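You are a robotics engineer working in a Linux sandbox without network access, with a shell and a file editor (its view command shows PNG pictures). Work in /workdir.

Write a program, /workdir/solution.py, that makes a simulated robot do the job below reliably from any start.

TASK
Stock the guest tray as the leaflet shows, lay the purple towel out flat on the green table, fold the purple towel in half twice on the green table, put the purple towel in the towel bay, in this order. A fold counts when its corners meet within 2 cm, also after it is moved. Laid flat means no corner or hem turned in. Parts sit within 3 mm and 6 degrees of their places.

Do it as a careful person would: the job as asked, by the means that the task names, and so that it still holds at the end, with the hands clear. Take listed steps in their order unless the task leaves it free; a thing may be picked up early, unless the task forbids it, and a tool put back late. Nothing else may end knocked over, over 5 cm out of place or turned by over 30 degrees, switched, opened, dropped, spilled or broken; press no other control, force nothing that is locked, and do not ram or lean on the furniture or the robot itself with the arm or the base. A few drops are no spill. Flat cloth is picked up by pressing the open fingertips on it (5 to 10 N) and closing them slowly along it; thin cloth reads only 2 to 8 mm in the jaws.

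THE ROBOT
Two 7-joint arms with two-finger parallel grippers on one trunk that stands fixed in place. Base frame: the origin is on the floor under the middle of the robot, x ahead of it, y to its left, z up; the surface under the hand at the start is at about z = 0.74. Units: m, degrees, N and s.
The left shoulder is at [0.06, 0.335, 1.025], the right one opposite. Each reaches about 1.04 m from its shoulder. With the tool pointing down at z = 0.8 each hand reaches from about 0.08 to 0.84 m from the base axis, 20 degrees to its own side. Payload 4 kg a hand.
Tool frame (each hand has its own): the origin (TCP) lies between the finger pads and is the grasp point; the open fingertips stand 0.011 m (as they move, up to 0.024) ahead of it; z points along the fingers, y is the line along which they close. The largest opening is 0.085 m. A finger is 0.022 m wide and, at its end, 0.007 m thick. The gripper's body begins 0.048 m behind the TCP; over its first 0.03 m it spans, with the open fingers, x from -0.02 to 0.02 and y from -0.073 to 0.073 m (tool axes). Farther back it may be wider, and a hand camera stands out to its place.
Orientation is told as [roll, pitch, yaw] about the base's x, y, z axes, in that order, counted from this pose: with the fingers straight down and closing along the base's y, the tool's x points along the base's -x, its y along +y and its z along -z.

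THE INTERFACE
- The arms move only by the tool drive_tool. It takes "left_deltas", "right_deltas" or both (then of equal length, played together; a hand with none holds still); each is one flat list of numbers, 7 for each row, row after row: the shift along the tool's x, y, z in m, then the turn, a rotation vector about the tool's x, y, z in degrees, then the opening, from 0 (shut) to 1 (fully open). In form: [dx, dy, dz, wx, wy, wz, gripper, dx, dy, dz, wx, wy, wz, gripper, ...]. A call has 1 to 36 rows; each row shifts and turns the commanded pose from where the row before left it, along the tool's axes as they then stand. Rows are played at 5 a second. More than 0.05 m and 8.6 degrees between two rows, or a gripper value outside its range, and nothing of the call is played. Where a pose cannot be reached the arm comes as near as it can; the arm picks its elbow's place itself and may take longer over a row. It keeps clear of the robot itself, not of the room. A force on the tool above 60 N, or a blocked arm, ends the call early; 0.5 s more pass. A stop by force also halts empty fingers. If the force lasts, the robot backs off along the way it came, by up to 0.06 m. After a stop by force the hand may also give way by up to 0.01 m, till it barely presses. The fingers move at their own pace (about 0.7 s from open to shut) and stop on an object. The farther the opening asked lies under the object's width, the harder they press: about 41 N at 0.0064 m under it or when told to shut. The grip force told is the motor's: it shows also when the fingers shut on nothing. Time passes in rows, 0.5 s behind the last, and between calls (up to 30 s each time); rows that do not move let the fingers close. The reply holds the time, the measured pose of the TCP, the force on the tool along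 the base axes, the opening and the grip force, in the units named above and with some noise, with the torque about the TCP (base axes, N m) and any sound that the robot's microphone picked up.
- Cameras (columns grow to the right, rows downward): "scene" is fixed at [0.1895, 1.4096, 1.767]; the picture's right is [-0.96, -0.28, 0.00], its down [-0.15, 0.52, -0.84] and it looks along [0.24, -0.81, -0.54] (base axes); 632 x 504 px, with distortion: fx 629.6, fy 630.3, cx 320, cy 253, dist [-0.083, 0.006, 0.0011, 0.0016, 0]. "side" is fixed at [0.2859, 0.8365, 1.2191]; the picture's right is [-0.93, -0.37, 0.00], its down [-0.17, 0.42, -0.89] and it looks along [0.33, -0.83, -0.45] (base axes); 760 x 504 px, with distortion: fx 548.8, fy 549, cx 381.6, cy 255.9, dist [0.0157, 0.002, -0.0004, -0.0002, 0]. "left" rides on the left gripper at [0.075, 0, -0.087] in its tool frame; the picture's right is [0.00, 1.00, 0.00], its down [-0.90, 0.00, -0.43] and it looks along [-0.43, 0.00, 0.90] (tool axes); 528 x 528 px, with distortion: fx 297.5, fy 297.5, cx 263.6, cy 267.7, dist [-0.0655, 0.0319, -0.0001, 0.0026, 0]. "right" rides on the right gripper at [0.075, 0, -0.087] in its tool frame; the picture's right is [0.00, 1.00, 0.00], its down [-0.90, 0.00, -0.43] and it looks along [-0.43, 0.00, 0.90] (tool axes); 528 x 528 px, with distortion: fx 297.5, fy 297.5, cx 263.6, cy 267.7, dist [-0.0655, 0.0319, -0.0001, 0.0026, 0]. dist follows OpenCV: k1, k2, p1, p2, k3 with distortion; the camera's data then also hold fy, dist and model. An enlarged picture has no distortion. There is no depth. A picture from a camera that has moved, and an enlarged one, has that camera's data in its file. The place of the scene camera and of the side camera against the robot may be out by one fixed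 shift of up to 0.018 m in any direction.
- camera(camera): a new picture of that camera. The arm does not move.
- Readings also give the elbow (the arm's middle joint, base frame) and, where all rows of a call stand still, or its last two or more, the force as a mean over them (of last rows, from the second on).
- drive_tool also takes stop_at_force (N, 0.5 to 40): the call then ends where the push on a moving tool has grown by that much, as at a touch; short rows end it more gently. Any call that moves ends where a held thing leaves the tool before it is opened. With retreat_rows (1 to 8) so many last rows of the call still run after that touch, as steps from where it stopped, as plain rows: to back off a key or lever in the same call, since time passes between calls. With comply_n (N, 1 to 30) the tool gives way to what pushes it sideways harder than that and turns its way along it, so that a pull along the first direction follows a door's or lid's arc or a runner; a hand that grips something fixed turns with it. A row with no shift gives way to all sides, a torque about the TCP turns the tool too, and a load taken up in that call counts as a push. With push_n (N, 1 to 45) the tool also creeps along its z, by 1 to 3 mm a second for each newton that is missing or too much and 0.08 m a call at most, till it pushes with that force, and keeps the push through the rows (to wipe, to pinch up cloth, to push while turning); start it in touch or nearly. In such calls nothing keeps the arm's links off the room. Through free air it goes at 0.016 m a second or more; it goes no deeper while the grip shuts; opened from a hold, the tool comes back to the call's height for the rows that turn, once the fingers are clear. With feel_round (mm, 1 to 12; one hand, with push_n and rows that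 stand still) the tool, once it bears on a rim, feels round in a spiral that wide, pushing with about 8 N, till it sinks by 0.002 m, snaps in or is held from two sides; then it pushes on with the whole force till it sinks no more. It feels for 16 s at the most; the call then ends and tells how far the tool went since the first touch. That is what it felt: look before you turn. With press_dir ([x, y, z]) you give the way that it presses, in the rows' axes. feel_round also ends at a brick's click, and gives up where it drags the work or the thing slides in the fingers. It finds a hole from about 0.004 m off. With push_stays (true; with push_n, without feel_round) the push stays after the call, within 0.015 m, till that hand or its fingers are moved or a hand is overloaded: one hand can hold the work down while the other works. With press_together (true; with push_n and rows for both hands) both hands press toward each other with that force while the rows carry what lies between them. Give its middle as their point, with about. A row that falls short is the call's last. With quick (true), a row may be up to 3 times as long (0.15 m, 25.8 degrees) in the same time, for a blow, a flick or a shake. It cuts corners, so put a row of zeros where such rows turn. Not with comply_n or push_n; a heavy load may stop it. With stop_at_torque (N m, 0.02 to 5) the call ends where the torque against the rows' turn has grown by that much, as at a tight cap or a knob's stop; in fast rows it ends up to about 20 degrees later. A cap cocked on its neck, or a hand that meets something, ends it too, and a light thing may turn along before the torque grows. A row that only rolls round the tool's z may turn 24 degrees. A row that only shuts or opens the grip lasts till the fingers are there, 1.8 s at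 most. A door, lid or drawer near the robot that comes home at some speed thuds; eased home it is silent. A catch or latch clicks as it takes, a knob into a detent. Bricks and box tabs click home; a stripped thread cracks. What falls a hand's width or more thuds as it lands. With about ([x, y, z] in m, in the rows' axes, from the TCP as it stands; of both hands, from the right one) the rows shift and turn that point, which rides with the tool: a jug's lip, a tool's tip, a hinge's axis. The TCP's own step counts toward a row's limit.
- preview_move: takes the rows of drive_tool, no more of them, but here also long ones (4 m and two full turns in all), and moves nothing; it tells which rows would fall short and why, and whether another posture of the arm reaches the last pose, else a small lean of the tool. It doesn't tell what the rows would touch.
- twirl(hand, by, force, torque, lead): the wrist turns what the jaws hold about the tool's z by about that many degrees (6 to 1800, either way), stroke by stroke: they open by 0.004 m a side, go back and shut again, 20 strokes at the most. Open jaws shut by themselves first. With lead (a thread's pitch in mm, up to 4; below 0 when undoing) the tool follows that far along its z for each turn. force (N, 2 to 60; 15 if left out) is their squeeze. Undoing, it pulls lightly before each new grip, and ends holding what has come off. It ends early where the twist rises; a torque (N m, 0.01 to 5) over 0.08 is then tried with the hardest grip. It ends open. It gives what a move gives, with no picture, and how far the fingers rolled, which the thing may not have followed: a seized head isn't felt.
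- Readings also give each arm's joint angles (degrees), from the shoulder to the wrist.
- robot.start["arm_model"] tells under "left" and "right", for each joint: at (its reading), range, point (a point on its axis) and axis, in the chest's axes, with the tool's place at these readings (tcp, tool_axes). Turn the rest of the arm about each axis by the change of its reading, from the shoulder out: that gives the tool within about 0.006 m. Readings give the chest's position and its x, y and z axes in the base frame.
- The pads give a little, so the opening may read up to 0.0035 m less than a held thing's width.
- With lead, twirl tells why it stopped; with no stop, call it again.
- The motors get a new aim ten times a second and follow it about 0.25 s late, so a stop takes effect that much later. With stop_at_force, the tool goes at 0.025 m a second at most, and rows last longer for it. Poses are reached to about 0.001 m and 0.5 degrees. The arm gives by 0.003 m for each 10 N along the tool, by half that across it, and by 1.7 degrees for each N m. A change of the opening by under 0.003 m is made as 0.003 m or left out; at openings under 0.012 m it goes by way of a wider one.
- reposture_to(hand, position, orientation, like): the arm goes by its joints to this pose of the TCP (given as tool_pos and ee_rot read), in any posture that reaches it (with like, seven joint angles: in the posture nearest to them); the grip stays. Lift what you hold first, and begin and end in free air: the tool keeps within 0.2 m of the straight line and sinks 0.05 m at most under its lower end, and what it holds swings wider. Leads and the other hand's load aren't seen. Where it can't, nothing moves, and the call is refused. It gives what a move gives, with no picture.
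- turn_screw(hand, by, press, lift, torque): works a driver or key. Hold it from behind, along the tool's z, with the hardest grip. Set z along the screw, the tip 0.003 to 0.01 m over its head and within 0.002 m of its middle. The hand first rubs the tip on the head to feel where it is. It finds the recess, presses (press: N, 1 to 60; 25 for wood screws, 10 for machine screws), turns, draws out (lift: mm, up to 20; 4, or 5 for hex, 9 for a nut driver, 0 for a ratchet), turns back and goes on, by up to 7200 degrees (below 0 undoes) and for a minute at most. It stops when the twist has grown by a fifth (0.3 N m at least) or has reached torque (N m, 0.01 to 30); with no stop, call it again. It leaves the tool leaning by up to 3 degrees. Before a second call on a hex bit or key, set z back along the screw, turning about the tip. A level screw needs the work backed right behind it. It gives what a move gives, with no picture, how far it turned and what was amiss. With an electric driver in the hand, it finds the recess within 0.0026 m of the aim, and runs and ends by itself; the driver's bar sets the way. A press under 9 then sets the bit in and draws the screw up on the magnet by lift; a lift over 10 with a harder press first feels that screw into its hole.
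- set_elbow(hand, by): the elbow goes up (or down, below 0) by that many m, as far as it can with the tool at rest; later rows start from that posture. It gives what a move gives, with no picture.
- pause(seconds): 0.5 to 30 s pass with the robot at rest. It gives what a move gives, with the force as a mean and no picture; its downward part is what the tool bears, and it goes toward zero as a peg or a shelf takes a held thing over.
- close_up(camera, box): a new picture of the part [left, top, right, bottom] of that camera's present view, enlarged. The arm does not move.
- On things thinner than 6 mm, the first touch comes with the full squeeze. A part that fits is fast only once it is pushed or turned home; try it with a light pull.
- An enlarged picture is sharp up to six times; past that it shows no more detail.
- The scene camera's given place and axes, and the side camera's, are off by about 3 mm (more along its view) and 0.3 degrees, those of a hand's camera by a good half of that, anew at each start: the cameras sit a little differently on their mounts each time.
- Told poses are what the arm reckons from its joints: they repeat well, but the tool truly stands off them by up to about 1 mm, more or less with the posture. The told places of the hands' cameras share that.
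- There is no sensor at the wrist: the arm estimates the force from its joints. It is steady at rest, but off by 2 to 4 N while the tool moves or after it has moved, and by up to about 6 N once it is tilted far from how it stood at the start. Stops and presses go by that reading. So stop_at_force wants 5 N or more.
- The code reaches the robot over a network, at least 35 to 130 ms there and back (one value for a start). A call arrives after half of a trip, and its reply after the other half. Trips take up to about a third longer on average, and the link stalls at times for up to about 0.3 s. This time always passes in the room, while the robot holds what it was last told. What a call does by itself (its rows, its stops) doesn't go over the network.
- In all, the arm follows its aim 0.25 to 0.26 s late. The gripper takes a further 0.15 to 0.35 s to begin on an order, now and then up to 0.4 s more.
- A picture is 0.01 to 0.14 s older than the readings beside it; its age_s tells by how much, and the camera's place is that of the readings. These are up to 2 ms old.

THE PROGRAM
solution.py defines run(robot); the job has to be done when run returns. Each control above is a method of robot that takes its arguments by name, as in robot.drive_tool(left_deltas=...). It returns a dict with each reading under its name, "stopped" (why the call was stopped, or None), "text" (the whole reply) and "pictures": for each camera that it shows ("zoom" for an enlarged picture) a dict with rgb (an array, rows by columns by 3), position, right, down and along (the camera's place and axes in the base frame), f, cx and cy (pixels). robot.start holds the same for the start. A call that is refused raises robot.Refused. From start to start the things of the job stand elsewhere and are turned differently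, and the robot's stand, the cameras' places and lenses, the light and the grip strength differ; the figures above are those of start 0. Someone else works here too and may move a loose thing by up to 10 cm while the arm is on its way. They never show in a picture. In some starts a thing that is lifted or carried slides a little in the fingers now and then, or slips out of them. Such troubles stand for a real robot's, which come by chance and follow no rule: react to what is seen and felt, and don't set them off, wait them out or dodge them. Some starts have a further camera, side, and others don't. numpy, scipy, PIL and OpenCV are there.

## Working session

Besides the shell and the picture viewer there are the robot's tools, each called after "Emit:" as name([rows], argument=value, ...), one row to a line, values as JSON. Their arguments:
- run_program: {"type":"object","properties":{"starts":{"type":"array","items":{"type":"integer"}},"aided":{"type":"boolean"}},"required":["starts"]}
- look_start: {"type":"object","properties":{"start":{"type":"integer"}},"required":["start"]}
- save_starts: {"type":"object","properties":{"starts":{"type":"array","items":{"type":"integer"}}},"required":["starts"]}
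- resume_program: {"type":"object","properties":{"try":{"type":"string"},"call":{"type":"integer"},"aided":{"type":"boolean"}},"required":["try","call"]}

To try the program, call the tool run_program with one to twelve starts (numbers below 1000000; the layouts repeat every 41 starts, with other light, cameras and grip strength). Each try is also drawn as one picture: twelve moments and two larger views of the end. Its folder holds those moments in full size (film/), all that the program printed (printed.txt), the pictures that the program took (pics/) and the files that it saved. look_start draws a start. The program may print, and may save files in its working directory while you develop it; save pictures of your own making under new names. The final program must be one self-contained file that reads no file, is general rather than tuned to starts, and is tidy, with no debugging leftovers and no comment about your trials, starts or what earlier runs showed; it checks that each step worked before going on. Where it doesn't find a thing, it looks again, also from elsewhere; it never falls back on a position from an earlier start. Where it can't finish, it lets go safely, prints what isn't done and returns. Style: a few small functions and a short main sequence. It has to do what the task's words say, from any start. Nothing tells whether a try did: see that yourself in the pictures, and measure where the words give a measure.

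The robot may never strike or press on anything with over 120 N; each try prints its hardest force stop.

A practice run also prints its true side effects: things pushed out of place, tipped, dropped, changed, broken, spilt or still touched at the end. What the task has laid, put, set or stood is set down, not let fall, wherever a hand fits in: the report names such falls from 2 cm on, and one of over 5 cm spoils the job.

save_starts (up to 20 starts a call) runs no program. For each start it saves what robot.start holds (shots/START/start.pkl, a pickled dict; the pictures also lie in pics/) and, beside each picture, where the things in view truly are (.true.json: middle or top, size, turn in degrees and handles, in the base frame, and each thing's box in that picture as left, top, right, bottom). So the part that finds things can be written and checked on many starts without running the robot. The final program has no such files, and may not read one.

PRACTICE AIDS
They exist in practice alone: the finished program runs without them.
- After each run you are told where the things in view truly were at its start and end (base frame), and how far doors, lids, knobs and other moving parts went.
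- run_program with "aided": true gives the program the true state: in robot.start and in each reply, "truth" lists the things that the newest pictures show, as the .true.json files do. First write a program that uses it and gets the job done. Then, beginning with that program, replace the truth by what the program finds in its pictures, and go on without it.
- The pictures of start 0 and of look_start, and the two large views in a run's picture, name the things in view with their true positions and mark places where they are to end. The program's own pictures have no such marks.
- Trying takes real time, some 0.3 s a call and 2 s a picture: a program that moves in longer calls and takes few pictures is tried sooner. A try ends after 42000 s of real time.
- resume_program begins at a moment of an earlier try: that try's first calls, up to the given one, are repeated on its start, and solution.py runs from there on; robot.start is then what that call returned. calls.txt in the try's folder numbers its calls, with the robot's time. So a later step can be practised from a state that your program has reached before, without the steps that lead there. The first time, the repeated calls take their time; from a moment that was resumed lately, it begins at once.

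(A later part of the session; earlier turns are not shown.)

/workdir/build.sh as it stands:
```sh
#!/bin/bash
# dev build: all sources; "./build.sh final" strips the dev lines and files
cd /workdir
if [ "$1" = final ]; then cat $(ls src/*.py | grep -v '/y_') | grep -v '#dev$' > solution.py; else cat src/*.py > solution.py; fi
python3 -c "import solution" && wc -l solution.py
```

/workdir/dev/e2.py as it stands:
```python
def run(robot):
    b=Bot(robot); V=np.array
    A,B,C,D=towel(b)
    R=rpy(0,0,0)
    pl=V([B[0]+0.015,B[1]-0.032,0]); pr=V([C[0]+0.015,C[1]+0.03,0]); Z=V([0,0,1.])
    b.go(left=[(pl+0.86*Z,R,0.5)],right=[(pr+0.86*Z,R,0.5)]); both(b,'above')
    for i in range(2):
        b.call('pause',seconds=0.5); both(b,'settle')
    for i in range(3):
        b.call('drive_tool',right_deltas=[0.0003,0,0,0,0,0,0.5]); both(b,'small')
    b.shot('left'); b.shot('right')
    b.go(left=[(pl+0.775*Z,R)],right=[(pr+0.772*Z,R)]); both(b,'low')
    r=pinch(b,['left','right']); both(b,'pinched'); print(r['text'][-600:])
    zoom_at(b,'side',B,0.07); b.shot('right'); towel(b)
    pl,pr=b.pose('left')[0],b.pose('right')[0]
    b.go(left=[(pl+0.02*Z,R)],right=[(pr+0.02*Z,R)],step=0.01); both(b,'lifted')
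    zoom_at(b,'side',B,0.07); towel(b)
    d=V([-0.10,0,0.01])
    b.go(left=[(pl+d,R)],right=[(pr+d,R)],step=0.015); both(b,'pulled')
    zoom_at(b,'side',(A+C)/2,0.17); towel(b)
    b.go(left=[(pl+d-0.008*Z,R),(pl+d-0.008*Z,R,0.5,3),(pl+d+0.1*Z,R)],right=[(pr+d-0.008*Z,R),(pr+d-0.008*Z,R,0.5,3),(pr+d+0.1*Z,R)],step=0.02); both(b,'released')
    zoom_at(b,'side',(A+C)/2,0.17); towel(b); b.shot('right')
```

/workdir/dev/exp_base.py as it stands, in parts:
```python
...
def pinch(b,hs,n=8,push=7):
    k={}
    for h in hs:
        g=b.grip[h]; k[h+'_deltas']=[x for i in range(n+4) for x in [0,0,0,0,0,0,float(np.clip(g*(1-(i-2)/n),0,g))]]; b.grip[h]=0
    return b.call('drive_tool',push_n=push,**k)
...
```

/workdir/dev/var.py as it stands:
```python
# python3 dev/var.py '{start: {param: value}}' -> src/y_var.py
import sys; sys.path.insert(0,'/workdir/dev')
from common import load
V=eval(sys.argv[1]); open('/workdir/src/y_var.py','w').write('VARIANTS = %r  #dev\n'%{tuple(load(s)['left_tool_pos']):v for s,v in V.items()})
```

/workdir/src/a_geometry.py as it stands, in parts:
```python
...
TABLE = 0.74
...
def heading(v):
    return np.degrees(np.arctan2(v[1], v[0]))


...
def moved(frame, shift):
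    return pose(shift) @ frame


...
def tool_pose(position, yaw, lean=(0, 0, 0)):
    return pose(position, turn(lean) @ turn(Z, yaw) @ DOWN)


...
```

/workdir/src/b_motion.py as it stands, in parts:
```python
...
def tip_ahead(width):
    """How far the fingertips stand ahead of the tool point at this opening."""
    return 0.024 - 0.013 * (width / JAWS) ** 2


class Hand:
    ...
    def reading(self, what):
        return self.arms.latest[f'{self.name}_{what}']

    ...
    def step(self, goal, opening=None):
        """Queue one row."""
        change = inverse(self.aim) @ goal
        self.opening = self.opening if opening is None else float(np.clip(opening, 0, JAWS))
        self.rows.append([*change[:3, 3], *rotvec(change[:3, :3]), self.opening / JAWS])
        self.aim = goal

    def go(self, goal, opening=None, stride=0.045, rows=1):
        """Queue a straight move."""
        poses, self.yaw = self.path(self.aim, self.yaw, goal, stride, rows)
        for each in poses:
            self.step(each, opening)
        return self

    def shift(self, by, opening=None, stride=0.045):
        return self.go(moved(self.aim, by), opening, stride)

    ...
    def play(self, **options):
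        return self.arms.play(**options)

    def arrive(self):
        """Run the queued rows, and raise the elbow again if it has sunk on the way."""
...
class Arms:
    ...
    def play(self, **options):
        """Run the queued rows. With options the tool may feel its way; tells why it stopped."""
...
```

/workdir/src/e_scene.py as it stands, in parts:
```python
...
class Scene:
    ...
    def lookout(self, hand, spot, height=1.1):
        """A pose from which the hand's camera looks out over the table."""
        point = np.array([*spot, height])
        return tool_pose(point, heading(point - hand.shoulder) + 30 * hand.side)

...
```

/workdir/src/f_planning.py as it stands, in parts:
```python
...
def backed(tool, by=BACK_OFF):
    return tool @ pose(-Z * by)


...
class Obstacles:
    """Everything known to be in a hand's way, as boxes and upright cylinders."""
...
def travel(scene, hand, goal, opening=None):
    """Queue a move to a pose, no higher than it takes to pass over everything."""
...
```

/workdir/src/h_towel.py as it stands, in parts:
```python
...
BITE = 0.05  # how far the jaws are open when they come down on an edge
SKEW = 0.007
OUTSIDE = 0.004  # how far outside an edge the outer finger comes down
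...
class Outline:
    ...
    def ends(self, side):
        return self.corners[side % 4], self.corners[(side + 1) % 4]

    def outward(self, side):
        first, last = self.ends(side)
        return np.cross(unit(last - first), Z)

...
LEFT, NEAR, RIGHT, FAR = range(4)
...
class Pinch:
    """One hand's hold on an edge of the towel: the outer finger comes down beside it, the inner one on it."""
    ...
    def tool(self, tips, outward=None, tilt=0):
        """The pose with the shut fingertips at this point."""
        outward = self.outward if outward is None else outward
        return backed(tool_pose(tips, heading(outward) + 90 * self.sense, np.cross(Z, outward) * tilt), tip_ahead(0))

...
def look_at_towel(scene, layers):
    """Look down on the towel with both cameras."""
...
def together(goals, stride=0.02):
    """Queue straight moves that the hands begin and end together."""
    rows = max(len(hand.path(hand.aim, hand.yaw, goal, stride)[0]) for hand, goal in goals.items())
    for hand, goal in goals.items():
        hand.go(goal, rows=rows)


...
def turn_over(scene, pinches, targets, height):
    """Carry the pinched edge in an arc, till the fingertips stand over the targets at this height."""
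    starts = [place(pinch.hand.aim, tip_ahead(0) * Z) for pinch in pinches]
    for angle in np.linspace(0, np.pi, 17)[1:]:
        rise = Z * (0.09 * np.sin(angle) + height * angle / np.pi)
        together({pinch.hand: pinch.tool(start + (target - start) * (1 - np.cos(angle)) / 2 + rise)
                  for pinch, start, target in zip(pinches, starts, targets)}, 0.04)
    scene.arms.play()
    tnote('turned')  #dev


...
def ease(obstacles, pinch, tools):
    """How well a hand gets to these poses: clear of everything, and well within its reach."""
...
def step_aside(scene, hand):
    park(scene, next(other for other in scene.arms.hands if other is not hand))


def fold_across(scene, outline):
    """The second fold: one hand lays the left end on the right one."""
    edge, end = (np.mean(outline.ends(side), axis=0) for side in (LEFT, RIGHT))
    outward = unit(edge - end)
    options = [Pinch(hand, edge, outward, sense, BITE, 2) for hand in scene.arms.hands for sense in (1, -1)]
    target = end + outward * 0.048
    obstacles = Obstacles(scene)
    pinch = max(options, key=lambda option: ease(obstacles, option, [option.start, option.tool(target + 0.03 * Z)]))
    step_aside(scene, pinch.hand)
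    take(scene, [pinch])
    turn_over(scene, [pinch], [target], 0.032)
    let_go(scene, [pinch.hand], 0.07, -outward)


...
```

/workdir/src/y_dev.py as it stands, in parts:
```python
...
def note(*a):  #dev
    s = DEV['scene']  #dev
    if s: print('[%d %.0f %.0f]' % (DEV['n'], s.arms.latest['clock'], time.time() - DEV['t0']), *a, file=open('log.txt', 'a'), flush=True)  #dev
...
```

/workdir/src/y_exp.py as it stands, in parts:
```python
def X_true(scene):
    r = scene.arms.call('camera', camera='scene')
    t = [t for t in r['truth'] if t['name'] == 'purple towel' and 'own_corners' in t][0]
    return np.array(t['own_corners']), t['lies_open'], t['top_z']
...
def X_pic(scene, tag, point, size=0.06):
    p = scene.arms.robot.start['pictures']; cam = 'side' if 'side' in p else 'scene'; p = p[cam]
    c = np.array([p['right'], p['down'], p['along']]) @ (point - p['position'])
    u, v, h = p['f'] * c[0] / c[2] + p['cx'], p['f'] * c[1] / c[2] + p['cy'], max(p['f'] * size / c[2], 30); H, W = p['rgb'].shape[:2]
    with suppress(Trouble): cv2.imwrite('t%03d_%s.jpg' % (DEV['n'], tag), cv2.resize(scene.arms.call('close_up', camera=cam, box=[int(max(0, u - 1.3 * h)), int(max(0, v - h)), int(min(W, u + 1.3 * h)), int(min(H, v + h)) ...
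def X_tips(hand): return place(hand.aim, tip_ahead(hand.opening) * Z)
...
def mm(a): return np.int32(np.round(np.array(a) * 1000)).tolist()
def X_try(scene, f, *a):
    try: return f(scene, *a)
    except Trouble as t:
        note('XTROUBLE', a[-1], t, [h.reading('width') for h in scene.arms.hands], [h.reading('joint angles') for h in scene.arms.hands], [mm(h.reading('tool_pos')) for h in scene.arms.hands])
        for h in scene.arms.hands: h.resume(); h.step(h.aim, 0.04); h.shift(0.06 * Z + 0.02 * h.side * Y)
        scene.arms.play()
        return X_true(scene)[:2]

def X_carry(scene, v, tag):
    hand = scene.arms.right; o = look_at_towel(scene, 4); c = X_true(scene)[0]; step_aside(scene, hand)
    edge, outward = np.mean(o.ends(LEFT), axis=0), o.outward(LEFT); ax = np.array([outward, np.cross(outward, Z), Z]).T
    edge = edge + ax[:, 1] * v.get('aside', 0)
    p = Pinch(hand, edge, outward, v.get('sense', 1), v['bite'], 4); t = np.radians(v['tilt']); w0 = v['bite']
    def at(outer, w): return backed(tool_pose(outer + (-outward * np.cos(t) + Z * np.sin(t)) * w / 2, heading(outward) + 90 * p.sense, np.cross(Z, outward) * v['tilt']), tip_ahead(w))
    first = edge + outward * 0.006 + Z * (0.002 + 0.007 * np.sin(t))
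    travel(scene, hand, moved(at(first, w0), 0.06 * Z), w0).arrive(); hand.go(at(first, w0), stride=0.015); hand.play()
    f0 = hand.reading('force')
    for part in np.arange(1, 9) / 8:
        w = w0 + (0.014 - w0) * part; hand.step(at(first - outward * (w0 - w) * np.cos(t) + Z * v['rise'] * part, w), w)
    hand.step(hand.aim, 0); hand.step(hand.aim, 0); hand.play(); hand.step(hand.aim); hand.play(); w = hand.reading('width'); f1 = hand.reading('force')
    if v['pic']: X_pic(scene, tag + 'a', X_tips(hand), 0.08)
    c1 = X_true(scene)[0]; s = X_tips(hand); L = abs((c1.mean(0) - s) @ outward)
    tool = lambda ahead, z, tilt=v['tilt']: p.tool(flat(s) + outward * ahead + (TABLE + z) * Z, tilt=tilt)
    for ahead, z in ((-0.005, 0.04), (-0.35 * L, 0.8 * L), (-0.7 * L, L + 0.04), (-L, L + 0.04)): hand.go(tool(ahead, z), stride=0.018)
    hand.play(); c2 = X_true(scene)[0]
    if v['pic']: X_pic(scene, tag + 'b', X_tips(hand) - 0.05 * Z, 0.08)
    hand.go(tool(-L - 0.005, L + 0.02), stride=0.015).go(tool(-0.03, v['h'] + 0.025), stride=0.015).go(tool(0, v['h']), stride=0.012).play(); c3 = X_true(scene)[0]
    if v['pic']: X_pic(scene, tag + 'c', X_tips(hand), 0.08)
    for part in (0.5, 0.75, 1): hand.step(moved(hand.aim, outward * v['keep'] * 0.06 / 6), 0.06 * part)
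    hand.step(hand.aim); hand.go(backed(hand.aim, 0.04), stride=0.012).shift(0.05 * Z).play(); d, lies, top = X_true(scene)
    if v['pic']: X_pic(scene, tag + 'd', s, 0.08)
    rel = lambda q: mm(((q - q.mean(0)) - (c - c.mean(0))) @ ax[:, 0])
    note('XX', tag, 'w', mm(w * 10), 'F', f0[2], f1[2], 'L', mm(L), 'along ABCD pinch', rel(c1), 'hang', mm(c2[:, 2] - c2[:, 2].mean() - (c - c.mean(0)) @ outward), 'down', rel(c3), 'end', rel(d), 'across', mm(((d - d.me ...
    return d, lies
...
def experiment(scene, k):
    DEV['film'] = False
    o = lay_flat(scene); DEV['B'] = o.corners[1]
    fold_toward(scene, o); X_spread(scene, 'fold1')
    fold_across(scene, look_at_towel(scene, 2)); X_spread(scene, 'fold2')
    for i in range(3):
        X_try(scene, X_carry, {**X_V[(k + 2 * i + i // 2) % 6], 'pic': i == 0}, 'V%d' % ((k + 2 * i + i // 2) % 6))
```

View /workdir/view/a.png

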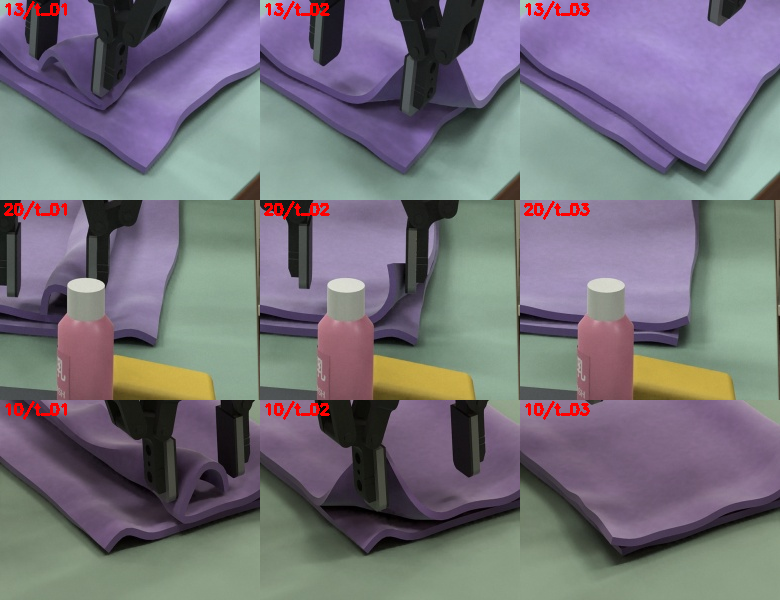

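```bash
cd /workdir
python3 - <<'E'
import re
s=open('/workdir/src/h_towel.py').read()
s=s.replace("""        rise = Z * (0.09 * np.sin(angle) + height * angle / np.pi)
        together({pinch.hand: pinch.tool(start + (target - start) * (1 - np.cos(angle)) / 2 + rise)
""","""        part, rise = (1 - np.cos(angle)) / 2, Z * (0.105 * np.sin(angle) + height)
        together({pinch.hand: pinch.tool(start + ((target - start) * part + rise) * angle / np.pi)
""")
s=s.replace("SKEW = 0.007","SKEW = 0.011").replace("target = end + outward * 0.048","target = end + outward * 0.062")
open('/workdir/src/h_towel.py','w').write(s)
s=open('/workdir/src/y_exp.py').read()
s=s.replace("edge, outward = np.mean(o.ends(LEFT), axis=0), o.outward(LEFT); ax = np.array([outward, np.cross(outward, Z), Z]).T\n    edge = edge + ax[:, 1] * v.get('aside', 0)",
 "sd = v.get('side', LEFT); edge, outward = np.mean(o.ends(sd), axis=0), o.outward(sd); ax = np.array([o.outward(LEFT), np.cross(o.outward(LEFT), Z), Z]).T\n    edge = edge + o.outward(NEAR) * v.get('aside', 0)\n    if 'centre' in v: return X_centre(scene, v, tag, o, c, ax)")
s=s.replace("p = Pinch(hand, edge, outward, v.get('sense', 1), v['bite'], 4); t =","p = max((Pinch(hand, edge, outward, sense, v['bite'], 4) for sense in (1, -1)), key=lambda q: ease(Obstacles(scene), q, [q.start])); t =")
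s=s.replace("hand = scene.arms.right; o = look_at_towel(scene, 4); c = X_true(scene)[0]; step_aside(scene, hand)","hand = scene.arms.right; o = look_at_towel(scene, 4); c = X_true(scene)[0]; X_park(scene)")
s=s.replace("X_V = [","""def X_park(scene):
    h = scene.arms.left; h.go(scene.lookout(h, (0.4, 0.3))).play()
def X_centre(scene, v, tag, o, c, ax):
    hand = scene.arms.right; w0 = v['bite']; d = o.outward(v['side']); mid = o.middle + o.outward(RIGHT) * v['centre'][0] + o.outward(NEAR) * v['centre'][1]
    p = max((Pinch(hand, mid, d, sense, w0, 4) for sense in (1, -1)), key=lambda q: ease(Obstacles(scene), q, [q.tool(mid)]))
    at = lambda z, w: backed(tool_pose(mid + z * Z, heading(d) + 90 * p.sense), tip_ahead(w))
    travel(scene, hand, at(0.08, w0), w0).arrive(); hand.go(at(0.018, w0), stride=0.015).play()
    for part in np.clip(np.arange(-3, 13) / 10, 0, 1): hand.step(hand.aim, w0 * (1 - part))
    hand.play(push_n=v['push']); w = hand.reading('width'); s = X_tips(hand); c1 = X_true(scene)[0]; low = hand.aim
    if v['pic']: X_pic(scene, tag + 'a', s, 0.08)
    hand.shift(0.12 * Z, stride=0.02).shift(0.06 * Y, stride=0.03).shift(-0.06 * Y, stride=0.03).play(); c2 = X_true(scene)[0]
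    if v['pic']: X_pic(scene, tag + 'b', X_tips(hand) - 0.03 * Z, 0.08)
    hand.go(moved(low, 0.003 * Z), stride=0.015).play(); c3 = X_true(scene)[0]
    if v['pic']: X_pic(scene, tag + 'c', s, 0.08)
    for part in np.arange(1, 9) / 8: hand.step(at(s[2] - TABLE + 0.003, w + (w0 - w) * part), w + (w0 - w) * part)
    hand.step(hand.aim); hand.step(hand.aim); hand.shift(0.08 * Z, stride=0.02).play(); e, lies, top = X_true(scene)
    if v['pic']: X_pic(scene, tag + 'd', s, 0.08)
    rel = lambda q, k=0: mm(((q - q.mean(0)) - (c - c.mean(0))) @ ax[:, k])
    note('XX', tag, 'w', mm(w * 10), 'tipz', mm(s[2] - TABLE), 'along ABCD pinch', rel(c1), rel(c1, 1), 'hangz', mm(c2[:, 2] - TABLE), 'down', rel(c3), 'end', rel(e), 'across', rel(e, 1), 'mean', mm((e - c).mean(0) @ ax)[:2], 'z', mm(e[:, 2] - TABLE), top)
X_V = [dict(centre=(0.01, 0.01), side=LEFT, bite=0.084, push=9), dict(tilt=10, bite=0.084, rise=0.006, h=0.02, keep=1), dict(centre=(0.01, 0.01), side=NEAR, bite=0.084, push=9),
       dict(tilt=10, bite=0.078, rise=0.006, h=0.02, keep=1, side=RIGHT, aside=0.02), dict(tilt=10, bite=0.078, rise=0.006, h=0.02, keep=1, aside=0.02), dict(tilt=10, bite=0.078, rise=0.006, h=0.02, keep=1, side=FAR)]
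X_OLD = [""")
s=s.replace("for i in range(3):\n        X_try(scene, X_carry, {**X_V[(k + 2 * i + i // 2) % 6], 'pic': i == 0}, 'V%d' % ((k + 2 * i + i // 2) % 6))","for i in range(2):\n        X_try(scene, X_carry, {**X_V[(k + 3 * i) % 6], 'pic': i == 0}, 'V%d' % ((k + 3 * i) % 6))")
open('/workdir/src/y_exp.py','w').write(s)
E
python3 dev/var.py "{4:{'exp':0},5:{'exp':1},8:{'exp':2},20:{'exp':3},10:{'exp':4},13:{'exp':5},0:{'exp':0}}" && ./build.sh && cat src/f_planning.py src/g_parts.py
```

```text
1735 solution.py

# ---------------------------------------------------------------- planning

BACK_OFF = 0.065
LEANS = (0, 15, -15, 30, -30, 45, -45, 60, -60)


@lru_cache(maxsize=None)
def hand_points(millimetres):
    """Points all over the gripper's surface at this opening."""
    points = []
    for low, high in hand_blocks(millimetres / 1000):
        spacing = 0.007 if high[2] > -0.02 else 0.014
        grid = np.array(list(itertools.product(*(np.linspace(a, b, 2 + int((b - a) / spacing)) for a, b in zip(low, high)))))
        points.append(grid[(np.isclose(grid, low) | np.isclose(grid, high)).any(1)])
    return np.vstack(points)


def backed(tool, by=BACK_OFF):
    return tool @ pose(-Z * by)


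def at_least(tool, height):
    return moved(tool, Z * max(0, height - tool[2, 3]))


class Obstacles:
    """Everything known to be in a hand's way, as boxes and upright cylinders."""

    def __init__(self, scene, but=None, towel=False):
        self.blocks = [(pose((0, 0, -0.5)), np.array([0.17, 0.6, 0.4]), 0)]  # the robot's own stand
        for thing in [scene.tray, scene.board, scene.leaflet, *scene.holders, *scene.parts]:
            if thing.frame is not None and thing is not but:
                for block in thing.shape.blocks or thing.shape.solids:
                    half = np.ptp(block, axis=0) / 2
                    self.add(thing.frame @ pose(block.min(0) + half), half, 0 if thing.shape.symmetry else half[0])
        if towel and scene.towel.any():
            middle, size, yaw = cv2.minAreaRect(np.float32(GRID[scene.towel][:, :2]))
            self.add(pose((*middle, TABLE), turn(Z, yaw)), np.array([size[0] / 2, size[1] / 2, 0.04]), 0.02)

    def add(self, frame, half, corner):
        self.blocks.append((inverse(frame), half, corner))

    def gaps(self, points):
        """How near the points come to the table and to each block."""
        middle = (points.min(0) + points.max(0)) / 2
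        radius = distance(points.max(0), middle)
        gaps = [points[:, 2].min() - TABLE]
        for into, half, corner in self.blocks:
            if np.linalg.norm(np.maximum(abs(place(into, middle)) - half, 0)) < radius + 0.03:
                x, y, z = (abs(place(into, points)) - half + (corner, corner, 0)).T
                side = np.hypot(np.maximum(x, 0), np.maximum(y, 0)) - corner
                gaps.append(np.hypot(np.maximum(side, 0), np.maximum(z, 0)).min())
        return np.array(gaps)


def cell_of(point):
    return tuple(np.clip(np.round((point - GRID[0, 0])[:2] / CELL).astype(int), 0, np.array(GRID.shape[:2]) - 1))


def travel(scene, hand, goal, opening=None):
    """Queue a move to a pose, no higher than it takes to pass over everything."""
    obstacles = Obstacles(scene, but=hand.load, towel=True)
    points = hand_points(round(1000 * max(hand.opening, opening or 0)))
    if hand.load:
        points = np.vstack([points, place(hand.held, hand.load.shape.points[::3])])
    for height in np.arange(min(hand.aim[2, 3], goal[2, 3]), 1.16, 0.015):
        up, over = at_least(hand.aim, height), at_least(goal, height)
        way = [up] + hand.path(up, hand.yaw, over, 0.025)[0]
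        if all(0.255 < hand.posture(tool)[1] and obstacles.gaps(place(tool, points)).min() > 0.018 for tool in way):
            break
    for corner in (up, over, goal):
        if not np.allclose(corner, hand.aim, atol=1e-5):
            hand.go(within_reach(hand, corner), opening).step(hand.aim)
    return hand


def within_reach(hand, tool):
    """The pose, drawn in toward the shoulder if the arm is too short for it."""
    while hand.posture(tool)[1] > 0.73:
        tool = moved(tool, 0.003 * unit(flat(hand.shoulder - backed(tool, WRIST_TO_TOOL)[:3, 3])))
    return tool


@dataclass
class Plan:
    """A way to move a part: the tool's pose in the part's frame, and the part's pose at the end."""
    cost: float
    hand: Hand
    grip: np.ndarray
    width: float
    goal: np.ndarray


def grips(part, lean):
    """(tool pose in the part's frame, width) for each direction in which the jaws can close on it."""
    for angle in range(0, 360, 90 if part.shape.symmetry else 15):
        width = part.width / 1000 if part.width else part.shape.size[1 - angle // 90 % 2]
        tips = Z * (part.pinch + 8 * abs(np.sin(np.radians(lean)))) / 1000
        yield backed(pose(tips, turn(Z, angle) @ turn(Y, lean) @ DOWN), tip_ahead(width)), width


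class Planner:
    """Chooses how to take hold of one part, so that the hand is clear both there and at the goal."""

    def __init__(self, scene, part):
        self.scene, self.part, self.costs = scene, part, {}
        self.obstacles = Obstacles(scene, but=part)

    def cost(self, hand, tool, width, room):
        key = hand, width, room, (np.round(tool, 3) + 0.0).tobytes()
        if key not in self.costs:
            self.costs[key] = np.inf
            if hand.reaches(tool) and hand.reaches(backed(tool)):
                opened = hand_points(round(1000 * min(width + room, JAWS)))
                points = [place(backed(tool, by), opened) for by in (0, 0.03, BACK_OFF)]
                gaps = self.obstacles.gaps(np.vstack(points + [place(tool, hand_points(round(1000 * width)))]))
                if gaps.min() > 0.0008:
                    _, span, _, _, winding = hand.posture(tool)
                    self.costs[key] = (2 * np.square(np.maximum(1 - gaps / 0.015, 0)).sum()
                                       + max(abs(winding) - 160, 0) / 40 + max(span - 0.69, 0) * 10)
        return self.costs[key]

    def plans(self, hand, start, goals, facing=None):
        """The possible plans, best first. The hand's camera should end on the side of `facing`."""
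        found = []
        for lean in LEANS:
            if found and min(plan.cost for plan in found) < abs(lean) / 15 + 1.5:
                break
            for grip, width in grips(self.part, lean):
                pick = start @ grip
                cost = self.cost(hand, pick, width, PICK_ROOM) + abs(lean) / 20
                if np.isfinite(cost) and abs(pick[2, 1]) < 0.4:
                    yaw = hand.unwound(pick)
                    cost += abs(yaw - hand.yaw) / 500 + 2 * abs(pick[2, 1]) + max(angle_between(pick[:3, 2], -Z) - 45, 0) / 20
                    for goal in goals:
                        put = goal @ grip
                        total = cost + self.cost(hand, put, width, PUT_ROOM)
                        if np.isfinite(total):
                            total += abs(hand.unwound(put) - yaw) / 400
                            total += 0 if facing is None else angle_between(flat(put[:3, 0]), flat(facing - goal[:3, 3])) / 90
                            found.append(Plan(total, hand, grip, width, goal))
        return sorted(found, key=lambda plan: plan.cost)

    def to_seat(self, start):
        """The best plan for the right hand to take the part from this pose to its seat, if any."""
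        seat = self.scene.seat(self.part)
        goals = [seat @ pose(rotation=turn(Z, spin)) for spin in range(0, 360, self.part.shape.symmetry or 15)]
        return next(iter(self.plans(self.scene.arms.right, start, goals, self.scene.tray.middle)), None)

    def to_relay(self):
        """The best plan to stand the part where the right hand can take it on from, if any."""
        for spot in relay_spots(self.scene, self.part):
            goals = [pose(spot, turn(Z, yaw)) for yaw in range(0, 360, 15)]
            for hand in self.scene.arms.hands:
                plans = self.plans(hand, self.part.frame, goals)
                distinct = list({id(plan.goal): plan for plan in plans[::-1]}.values())
                distinct = sorted(distinct, key=lambda plan: plan.cost)[:12 if self.part.shape.symmetry else 1]
                pairs = [(plan, self.to_seat(plan.goal)) for plan in distinct]
                if any(onward for _, onward in pairs):
                    return min(pairs, key=lambda pair: pair[0].cost + (pair[1].cost if pair[1] else np.inf))[0]
        return None

    def to_turn_over(self):
        """A plan that lays an awkward part down on its side, turned so that it can be stood up."""
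        for spot in relay_spots(self.scene, self.part):
            goals = [resting(self.part.shape, turn(Z, yaw) @ tip, spot, TABLE) for yaw in range(0, 360, 30) for tip in TIPPED[:2]]
            upright = [pose(spot, turn(Z, yaw)) for yaw in range(0, 360, 30)]
            goals = [goal for goal in goals if any(self.plans(hand, goal, upright) for hand in self.scene.arms.hands)]
            for hand in self.scene.arms.hands:
                for plan in self.plans(hand, self.part.frame, goals):
                    return plan
        return None


PICK_ROOM, PUT_ROOM = 0.016, 0.009


def relay_spots(scene, part):
    """Bare spots of the table that both hands reach, the roomiest first."""
    bare = scene.bare.copy()
    for other in scene.parts:
        if other.frame is not None:
            near = np.linalg.norm(flat(GRID - other.middle), axis=-1) < 0.04
            bare = bare | near & (scene.table > 0) & ~scene.towel if other is part and part.frame[2, 3] < TABLE + 0.003 else bare & ~near
    room = ndimage.distance_transform_edt(ndimage.binary_closing(bare, iterations=2)) * CELL
    worth = np.minimum(room, 0.07) + 0.2 * np.minimum(ndimage.distance_transform_edt(scene.table) * CELL, 0.12)
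    worth -= 0.04 * abs(GRID[..., 1] - (scene.tray.middle[1] + 0.42)) + 0.1 * np.maximum(GRID[..., 0] - 0.5, 0)
    for hand in scene.arms.hands:
        away = np.linalg.norm(flat(GRID - hand.shoulder), axis=-1)
        worth -= np.maximum(away - 0.66, 0) + np.maximum(0.33 - away, 0)
    worth[room < 0.035] = -1
    for _ in range(3):
        spot = GRID[np.unravel_index(worth.argmax(), worth.shape)]
        if worth.max() > -1:
            yield spot
        worth[np.linalg.norm(GRID - spot, axis=-1) < 0.06] = -1

# ---------------------------------------------------------------- stocking the tray

NUDGES = np.array([(0, 0, 0), (0, 0, 0), (1, 0, 0), (-1, 0, 0), (0, 1, 0), (0, -1, 0)]) * 0.0009


def tilt_of(frame):
    return angle_between(frame[:3, 2], Z)


def tidied(part, frame):
    """A fitted pose made exact where the part plainly stands or lies level."""
    middle = place(frame, part.shape.middle)
    rotation = frame[:3, :3]
    if not part.shape.symmetry:
        rotation = turn(swing(Z, rotation[:, 2])) if tilt_of(frame) < 60 else turn(Z, heading(rotation[:, 2])) @ turn(Y, tilt_of(frame))
    if tilt_of(frame) < 3:
        rotation = turn(swing(rotation[:, 2], Z)) @ rotation
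    return pose(middle, rotation) @ pose(-part.shape.middle)


def close_look(scene, hand, part):
    """Fit the part from near by. One that stands on the table or board is fitted as just that."""
    views, shape = [scene.look(hand)], part.shape.bare()
    score, frame = match(shape, [part.frame], views, 0.012, LOOSE, scene.others(part))
    note('close', part.name, round(score, 2), show(frame))  #dev
    if tilt_of(frame) < 20:
        floor = TABLE + (BOARD.size[2] if scene.board.covers(frame[:3, 3]) else 0)
        level = resting(shape, turn(swing(frame[:3, 2], Z)) @ frame[:3, :3], place(frame, shape.middle), floor)
        level_score, level = match(shape, [level], views, 0.008, (5, 5, 0.1, 0.1, 0.1, 10))
        note('  level', round(level_score, 2), show(level), truly(scene, part, level))  #dev
        score, frame = (level_score, level) if level_score > score - 0.06 else (score, frame)
    keep(views[0], part.name + '_close', [(part.shape, frame)])  #dev
    if score < 0.5:
        raise Trouble(f'the {part.name} is no longer where it was')
    part.frame = tidied(part, frame)


def pick(scene, part, plan, replan):
    """Hover over the part, look again, take hold of it and queue the lift."""
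    hand = plan.hand
    for _ in range(3):
        hover = backed(part.frame @ plan.grip)
        travel(scene, hand, hover, min(plan.width + PICK_ROOM, JAWS)).arrive()
        close_look(scene, hand, part)
        if not np.isfinite(Planner(scene, part).cost(hand, part.frame @ plan.grip, plan.width, PICK_ROOM)):
            plan = replan()
        if plan is None or plan.hand is not hand:
            raise Trouble(f'the {part.name} lies otherwise than it seemed')
        error = inverse(hover) @ backed(part.frame @ plan.grip)
        if np.linalg.norm(error[:3, 3]) < 0.03 and np.linalg.norm(rotvec(error[:3, :3])) < 25:
            break
    grasp = part.frame @ plan.grip
    hand.go(backed(grasp, BACK_OFF - 0.015), min(plan.width + PICK_ROOM, JAWS), 0.015).play()
    if hand.go(grasp, stride=0.005).play(stop_at_force=10):
        raise Trouble(f'the fingers met something over the {part.name}')
    hand.go(grasp).grip(plan.width - (0.0045 if part.shape is BOX else 0.0028))
    note('grip', part.name, plan.width, hand.reading('width'), hand.reading('grip_force'), rel(hand.measured(), grasp, grasp[:3, :3]), hand.reading('joint angles'))  #dev
    if abs(hand.reading('width') - plan.width) > 0.004 or hand.reading('grip_force') < 5:
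        raise Trouble(f'the fingers missed the {part.name}')
    error = inverse(hand.aim) @ grasp  # the jaws make up for the rest of the arm's error
    hand.load, hand.held = part, pose(error[:3, 3] * (1, 0, 1), turn(Y, rotvec(error[:3, :3])[1])) @ inverse(plan.grip)
    part.seated = False
    hand.shift(0.024 * (part.frame[:3, 2] if tilt_of(part.frame) < 20 else Z), stride=0.012)
    return plan


def look_in_hand(hand, view):
    """Find how the held part sits in the jaws: at the height where it was, unless it has clearly slid."""
    tool, shape = hand.aim, hand.load.shape.bare()
    axes, expected = tool[:3, :3], tool @ hand.held
    score, frame = match(shape, [expected], [view], 0.002, (2, 0.6, 0.05, 0.4, 0.4, 0.3), axes=axes)
    slid = [moved(tool @ pose(rotation=turn(Y, angle)) @ hand.held, -Z * drop)
            for angle in range(-15, 16, 5) for drop in (0, 0.004, 0.008, 0.012)]
    slid_score, slid_frame = match(shape, slid, [view], 0.006, (4, 0.6, 3, 0.5, 4, 0.5), axes=axes)
    note('in hand', hand.load.name, round(score, 2), rel(frame, expected, axes), '| slid', round(slid_score, 2), rel(slid_frame, expected, axes))  #dev
    note('   exp', truly(None, hand.load, expected), 'fit', truly(None, hand.load, frame)[9:27], 'slid', truly(None, hand.load, slid_frame)[9:27])  #dev
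    if slid_score > score + 0.08 + 0.008 * angle_between(slid_frame[:3, 2], frame[:3, 2]):
        note('SLID')  #dev
        score, frame = slid_score, slid_frame
    if score > 0.35:
        hand.held = inverse(tool) @ frame
    hand.load.frame = tool @ hand.held


def lower(hand, goal, force=7):
    """Go down until the held part bears on something; tells how far above the goal it ended."""
    hand.go(moved(goal, -0.008 * Z), stride=0.002).play(stop_at_force=force)
    return hand.aim[2, 3] - goal[2, 3]


def release(hand):
    """Open the jaws a little and queue the way back."""
    hand.load.frame = hand.aim @ hand.held
    hand.load = None
    hand.grip(hand.reading('width') + PUT_ROOM)
    hand.go(backed(hand.aim), stride=0.022)


def set_down(scene, hand, goal):
    """Carry the held part to a pose on the table and leave it there."""
    part = hand.load
    travel(scene, hand, moved(goal @ inverse(hand.held), 0.022 * Z)).play()
    view = scene.look(hand)
    keep(view, part.name + '_relay', [(part.shape, hand.aim @ hand.held)])  #dev
    look_in_hand(hand, view)
    tool = goal @ inverse(hand.held)
    hand.go(moved(tool, 0.008 * Z), stride=0.007).play()
    above = lower(hand, tool)
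    note('set down', round(above * 1000, 1), hand.reading('force'))  #dev
    if above > 0.01:
        raise Trouble(f'something is in the way of the {part.name}')
    release(hand)
    part.frame = goal


def sight_seat(scene, hand):
    """Fit the held part and the tray in one picture, so that they share the camera's errors."""
    view, part = scene.look(hand), hand.load
    look_in_hand(hand, view)
    rest = view.without(other for other in scene.parts if other.seated or other is part)
    score, frame = match(TRAY, [scene.tray.frame], [rest], 0.01, (5, 5, 0.5, 0.1, 0.1, 2))
    keep(view, part.name + '_seat', [(part.shape, part.frame), (TRAY, frame)])  #dev
    if score < LIKELY:
        raise Trouble('the tray is no longer where it was')
    hole = np.array([*part.seat[:2], TRAY_TOP]) / 1000
    seen = view.on_level(view.project(place(frame, hole)), TABLE + hole[2])
    old = scene.seat(part)  #dev
    scene.tray.frame = pose(seen, turn(Z, heading(frame[:3, 0]))) @ pose(-hole)
    note('tray', round(score, 2), show(frame), 'seat moved', rel(scene.seat(part), old, hand.aim[:3, :3]), 'part off', rel(part.frame, scene.seat(part), hand.aim[:3, :3])[:18])  #dev


def seat(scene, hand, spin):
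    """Lower the held part into its seat in small steps; where it catches on the rim, look and try again."""
    part = hand.load

    def over(height, nudge=(0, 0, 0)):
        foot = moved(scene.seat(part) @ spin, Z * (part.depth + height) + flat(hand.aim[:3, :3] @ nudge))
        return foot @ inverse(hand.held)

    travel(scene, hand, over(0.018)).arrive()
    sight_seat(scene, hand)
    for nudge in NUDGES:
        hand.go(over(0.008), stride=0.006).play()
        sight_seat(scene, hand)
        for height in (0.005, 0.003):
            hand.go(over(height, nudge)).play()
            note('   step', rel(hand.aim @ hand.held, over(height, nudge) @ hand.held, hand.aim[:3, :3]))  #dev
        home = over(-part.depth, nudge)
        above = lower(hand.go(over(0.0015, nudge)), home)
        note('lowered', part.name, round(above * 1000, 1), rel(hand.aim @ hand.held, home @ hand.held, hand.aim[:3, :3]), hand.reading('force'), hand.reading('joint angles'))  #dev
        if 0.0015 < above < 0.7 * part.depth:
            above = lower(hand, home, 11)
            note('  again', round(above * 1000, 1))  #dev
        if above < 0.45 * part.depth:
            if part.shape in (BOX, BLUE_BOTTLE, PINK_BOTTLE, CUP): keep(scene.look(hand), part.name + '_home', [(part.shape, hand.aim @ hand.held), (TRAY, scene.tray.frame)])  #dev
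            return release(hand)
        keep(scene.look(hand), part.name + '_rim', [(part.shape, hand.aim @ hand.held), (TRAY, scene.tray.frame)])  #dev
        if above > 0.7 * part.depth:
            hand.held = inverse(hand.aim) @ moved(hand.aim @ hand.held, Z * (part.depth - above))
        hand.shift(Z * max(0.004, part.depth - above), stride=0.004)
    raise Trouble(f'the {part.name} would not go into its seat')


def check_seated(scene, view, part):
    """Note whether the view shows the part in its seat, and not perched on the rim."""
    home = pose(scene.seat(part)[:3, 3], part.frame[:3, :3])
    shape, slack = part.shape.bare(above=part.depth), (2, 2, 0.3, 1, 1, 3)
    score, frame = match(shape, [home], [view], 0.004, slack)
    perched = match(shape, [moved(home, Z * part.depth)], [view], 0.008, slack)[0]
    note('check', part.name, round(score, 2), 'perched', round(perched, 2), rel(frame, home, np.eye(3)), truly(scene, part, frame))  #dev
    keep(view, part.name + '_check', [(part.shape, frame)])  #dev
    part.seated = score > max(LIKELY, perched - 0.05) and distance(place(frame, shape.middle), place(home, shape.middle)) < 0.005
    part.frame = home if part.seated else part.frame


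def park(scene, hand):
    travel(scene, hand, scene.lookout(hand, LOOKOUTS[-1][hand.side < 0]), JAWS).arrive()


def stock(scene, part):
    """Bring one part to its seat: by way of the relay spot, unless the right hand can take it as it stands."""
    left, right = scene.arms.hands
    scene.update(part, [scene.look(left)])
    for _ in range(4):
        if part.lost:
            raise Trouble(f'the {part.name} is not to be seen')
        part.frame = tidied(part, part.frame)
        planner = Planner(scene, part)
        plan = planner.to_seat(part.frame) if tilt_of(part.frame) < 1 and part.frame[1, 3] < 0.12 else None
        if plan:
            break
        plan = planner.to_relay() or planner.to_turn_over()
        if plan is None:
            raise Trouble(f'neither hand can get at the {part.name}')
        note('relay', part.name, plan.hand.name, round(plan.cost, 2), show(plan.goal), 'grip', show(plan.grip))  #dev
        if plan.hand is left and min(plan.goal[1, 3], part.frame[1, 3]) - right.aim[1, 3] < 0.33:
            park(scene, right)
        plan = pick(scene, part, plan, lambda: Planner(scene, part).to_relay())
        set_down(scene, plan.hand, plan.goal)
        if plan.hand is left:
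            park(scene, left)
    else:
        raise Trouble(f'the {part.name} could not be stood up')
    note('seat', part.name, round(plan.cost, 2), 'grip', show(plan.grip))  #dev
    plan = pick(scene, part, plan, lambda: Planner(scene, part).to_seat(part.frame))
    seat(scene, right, pose(rotation=scene.seat(part)[:3, :3].T @ plan.goal[:3, :3]))
    right.play()
    check_seated(scene, scene.look(right), part)
    if not part.seated:
        raise Trouble(f'the {part.name} does not sit in its place')
```

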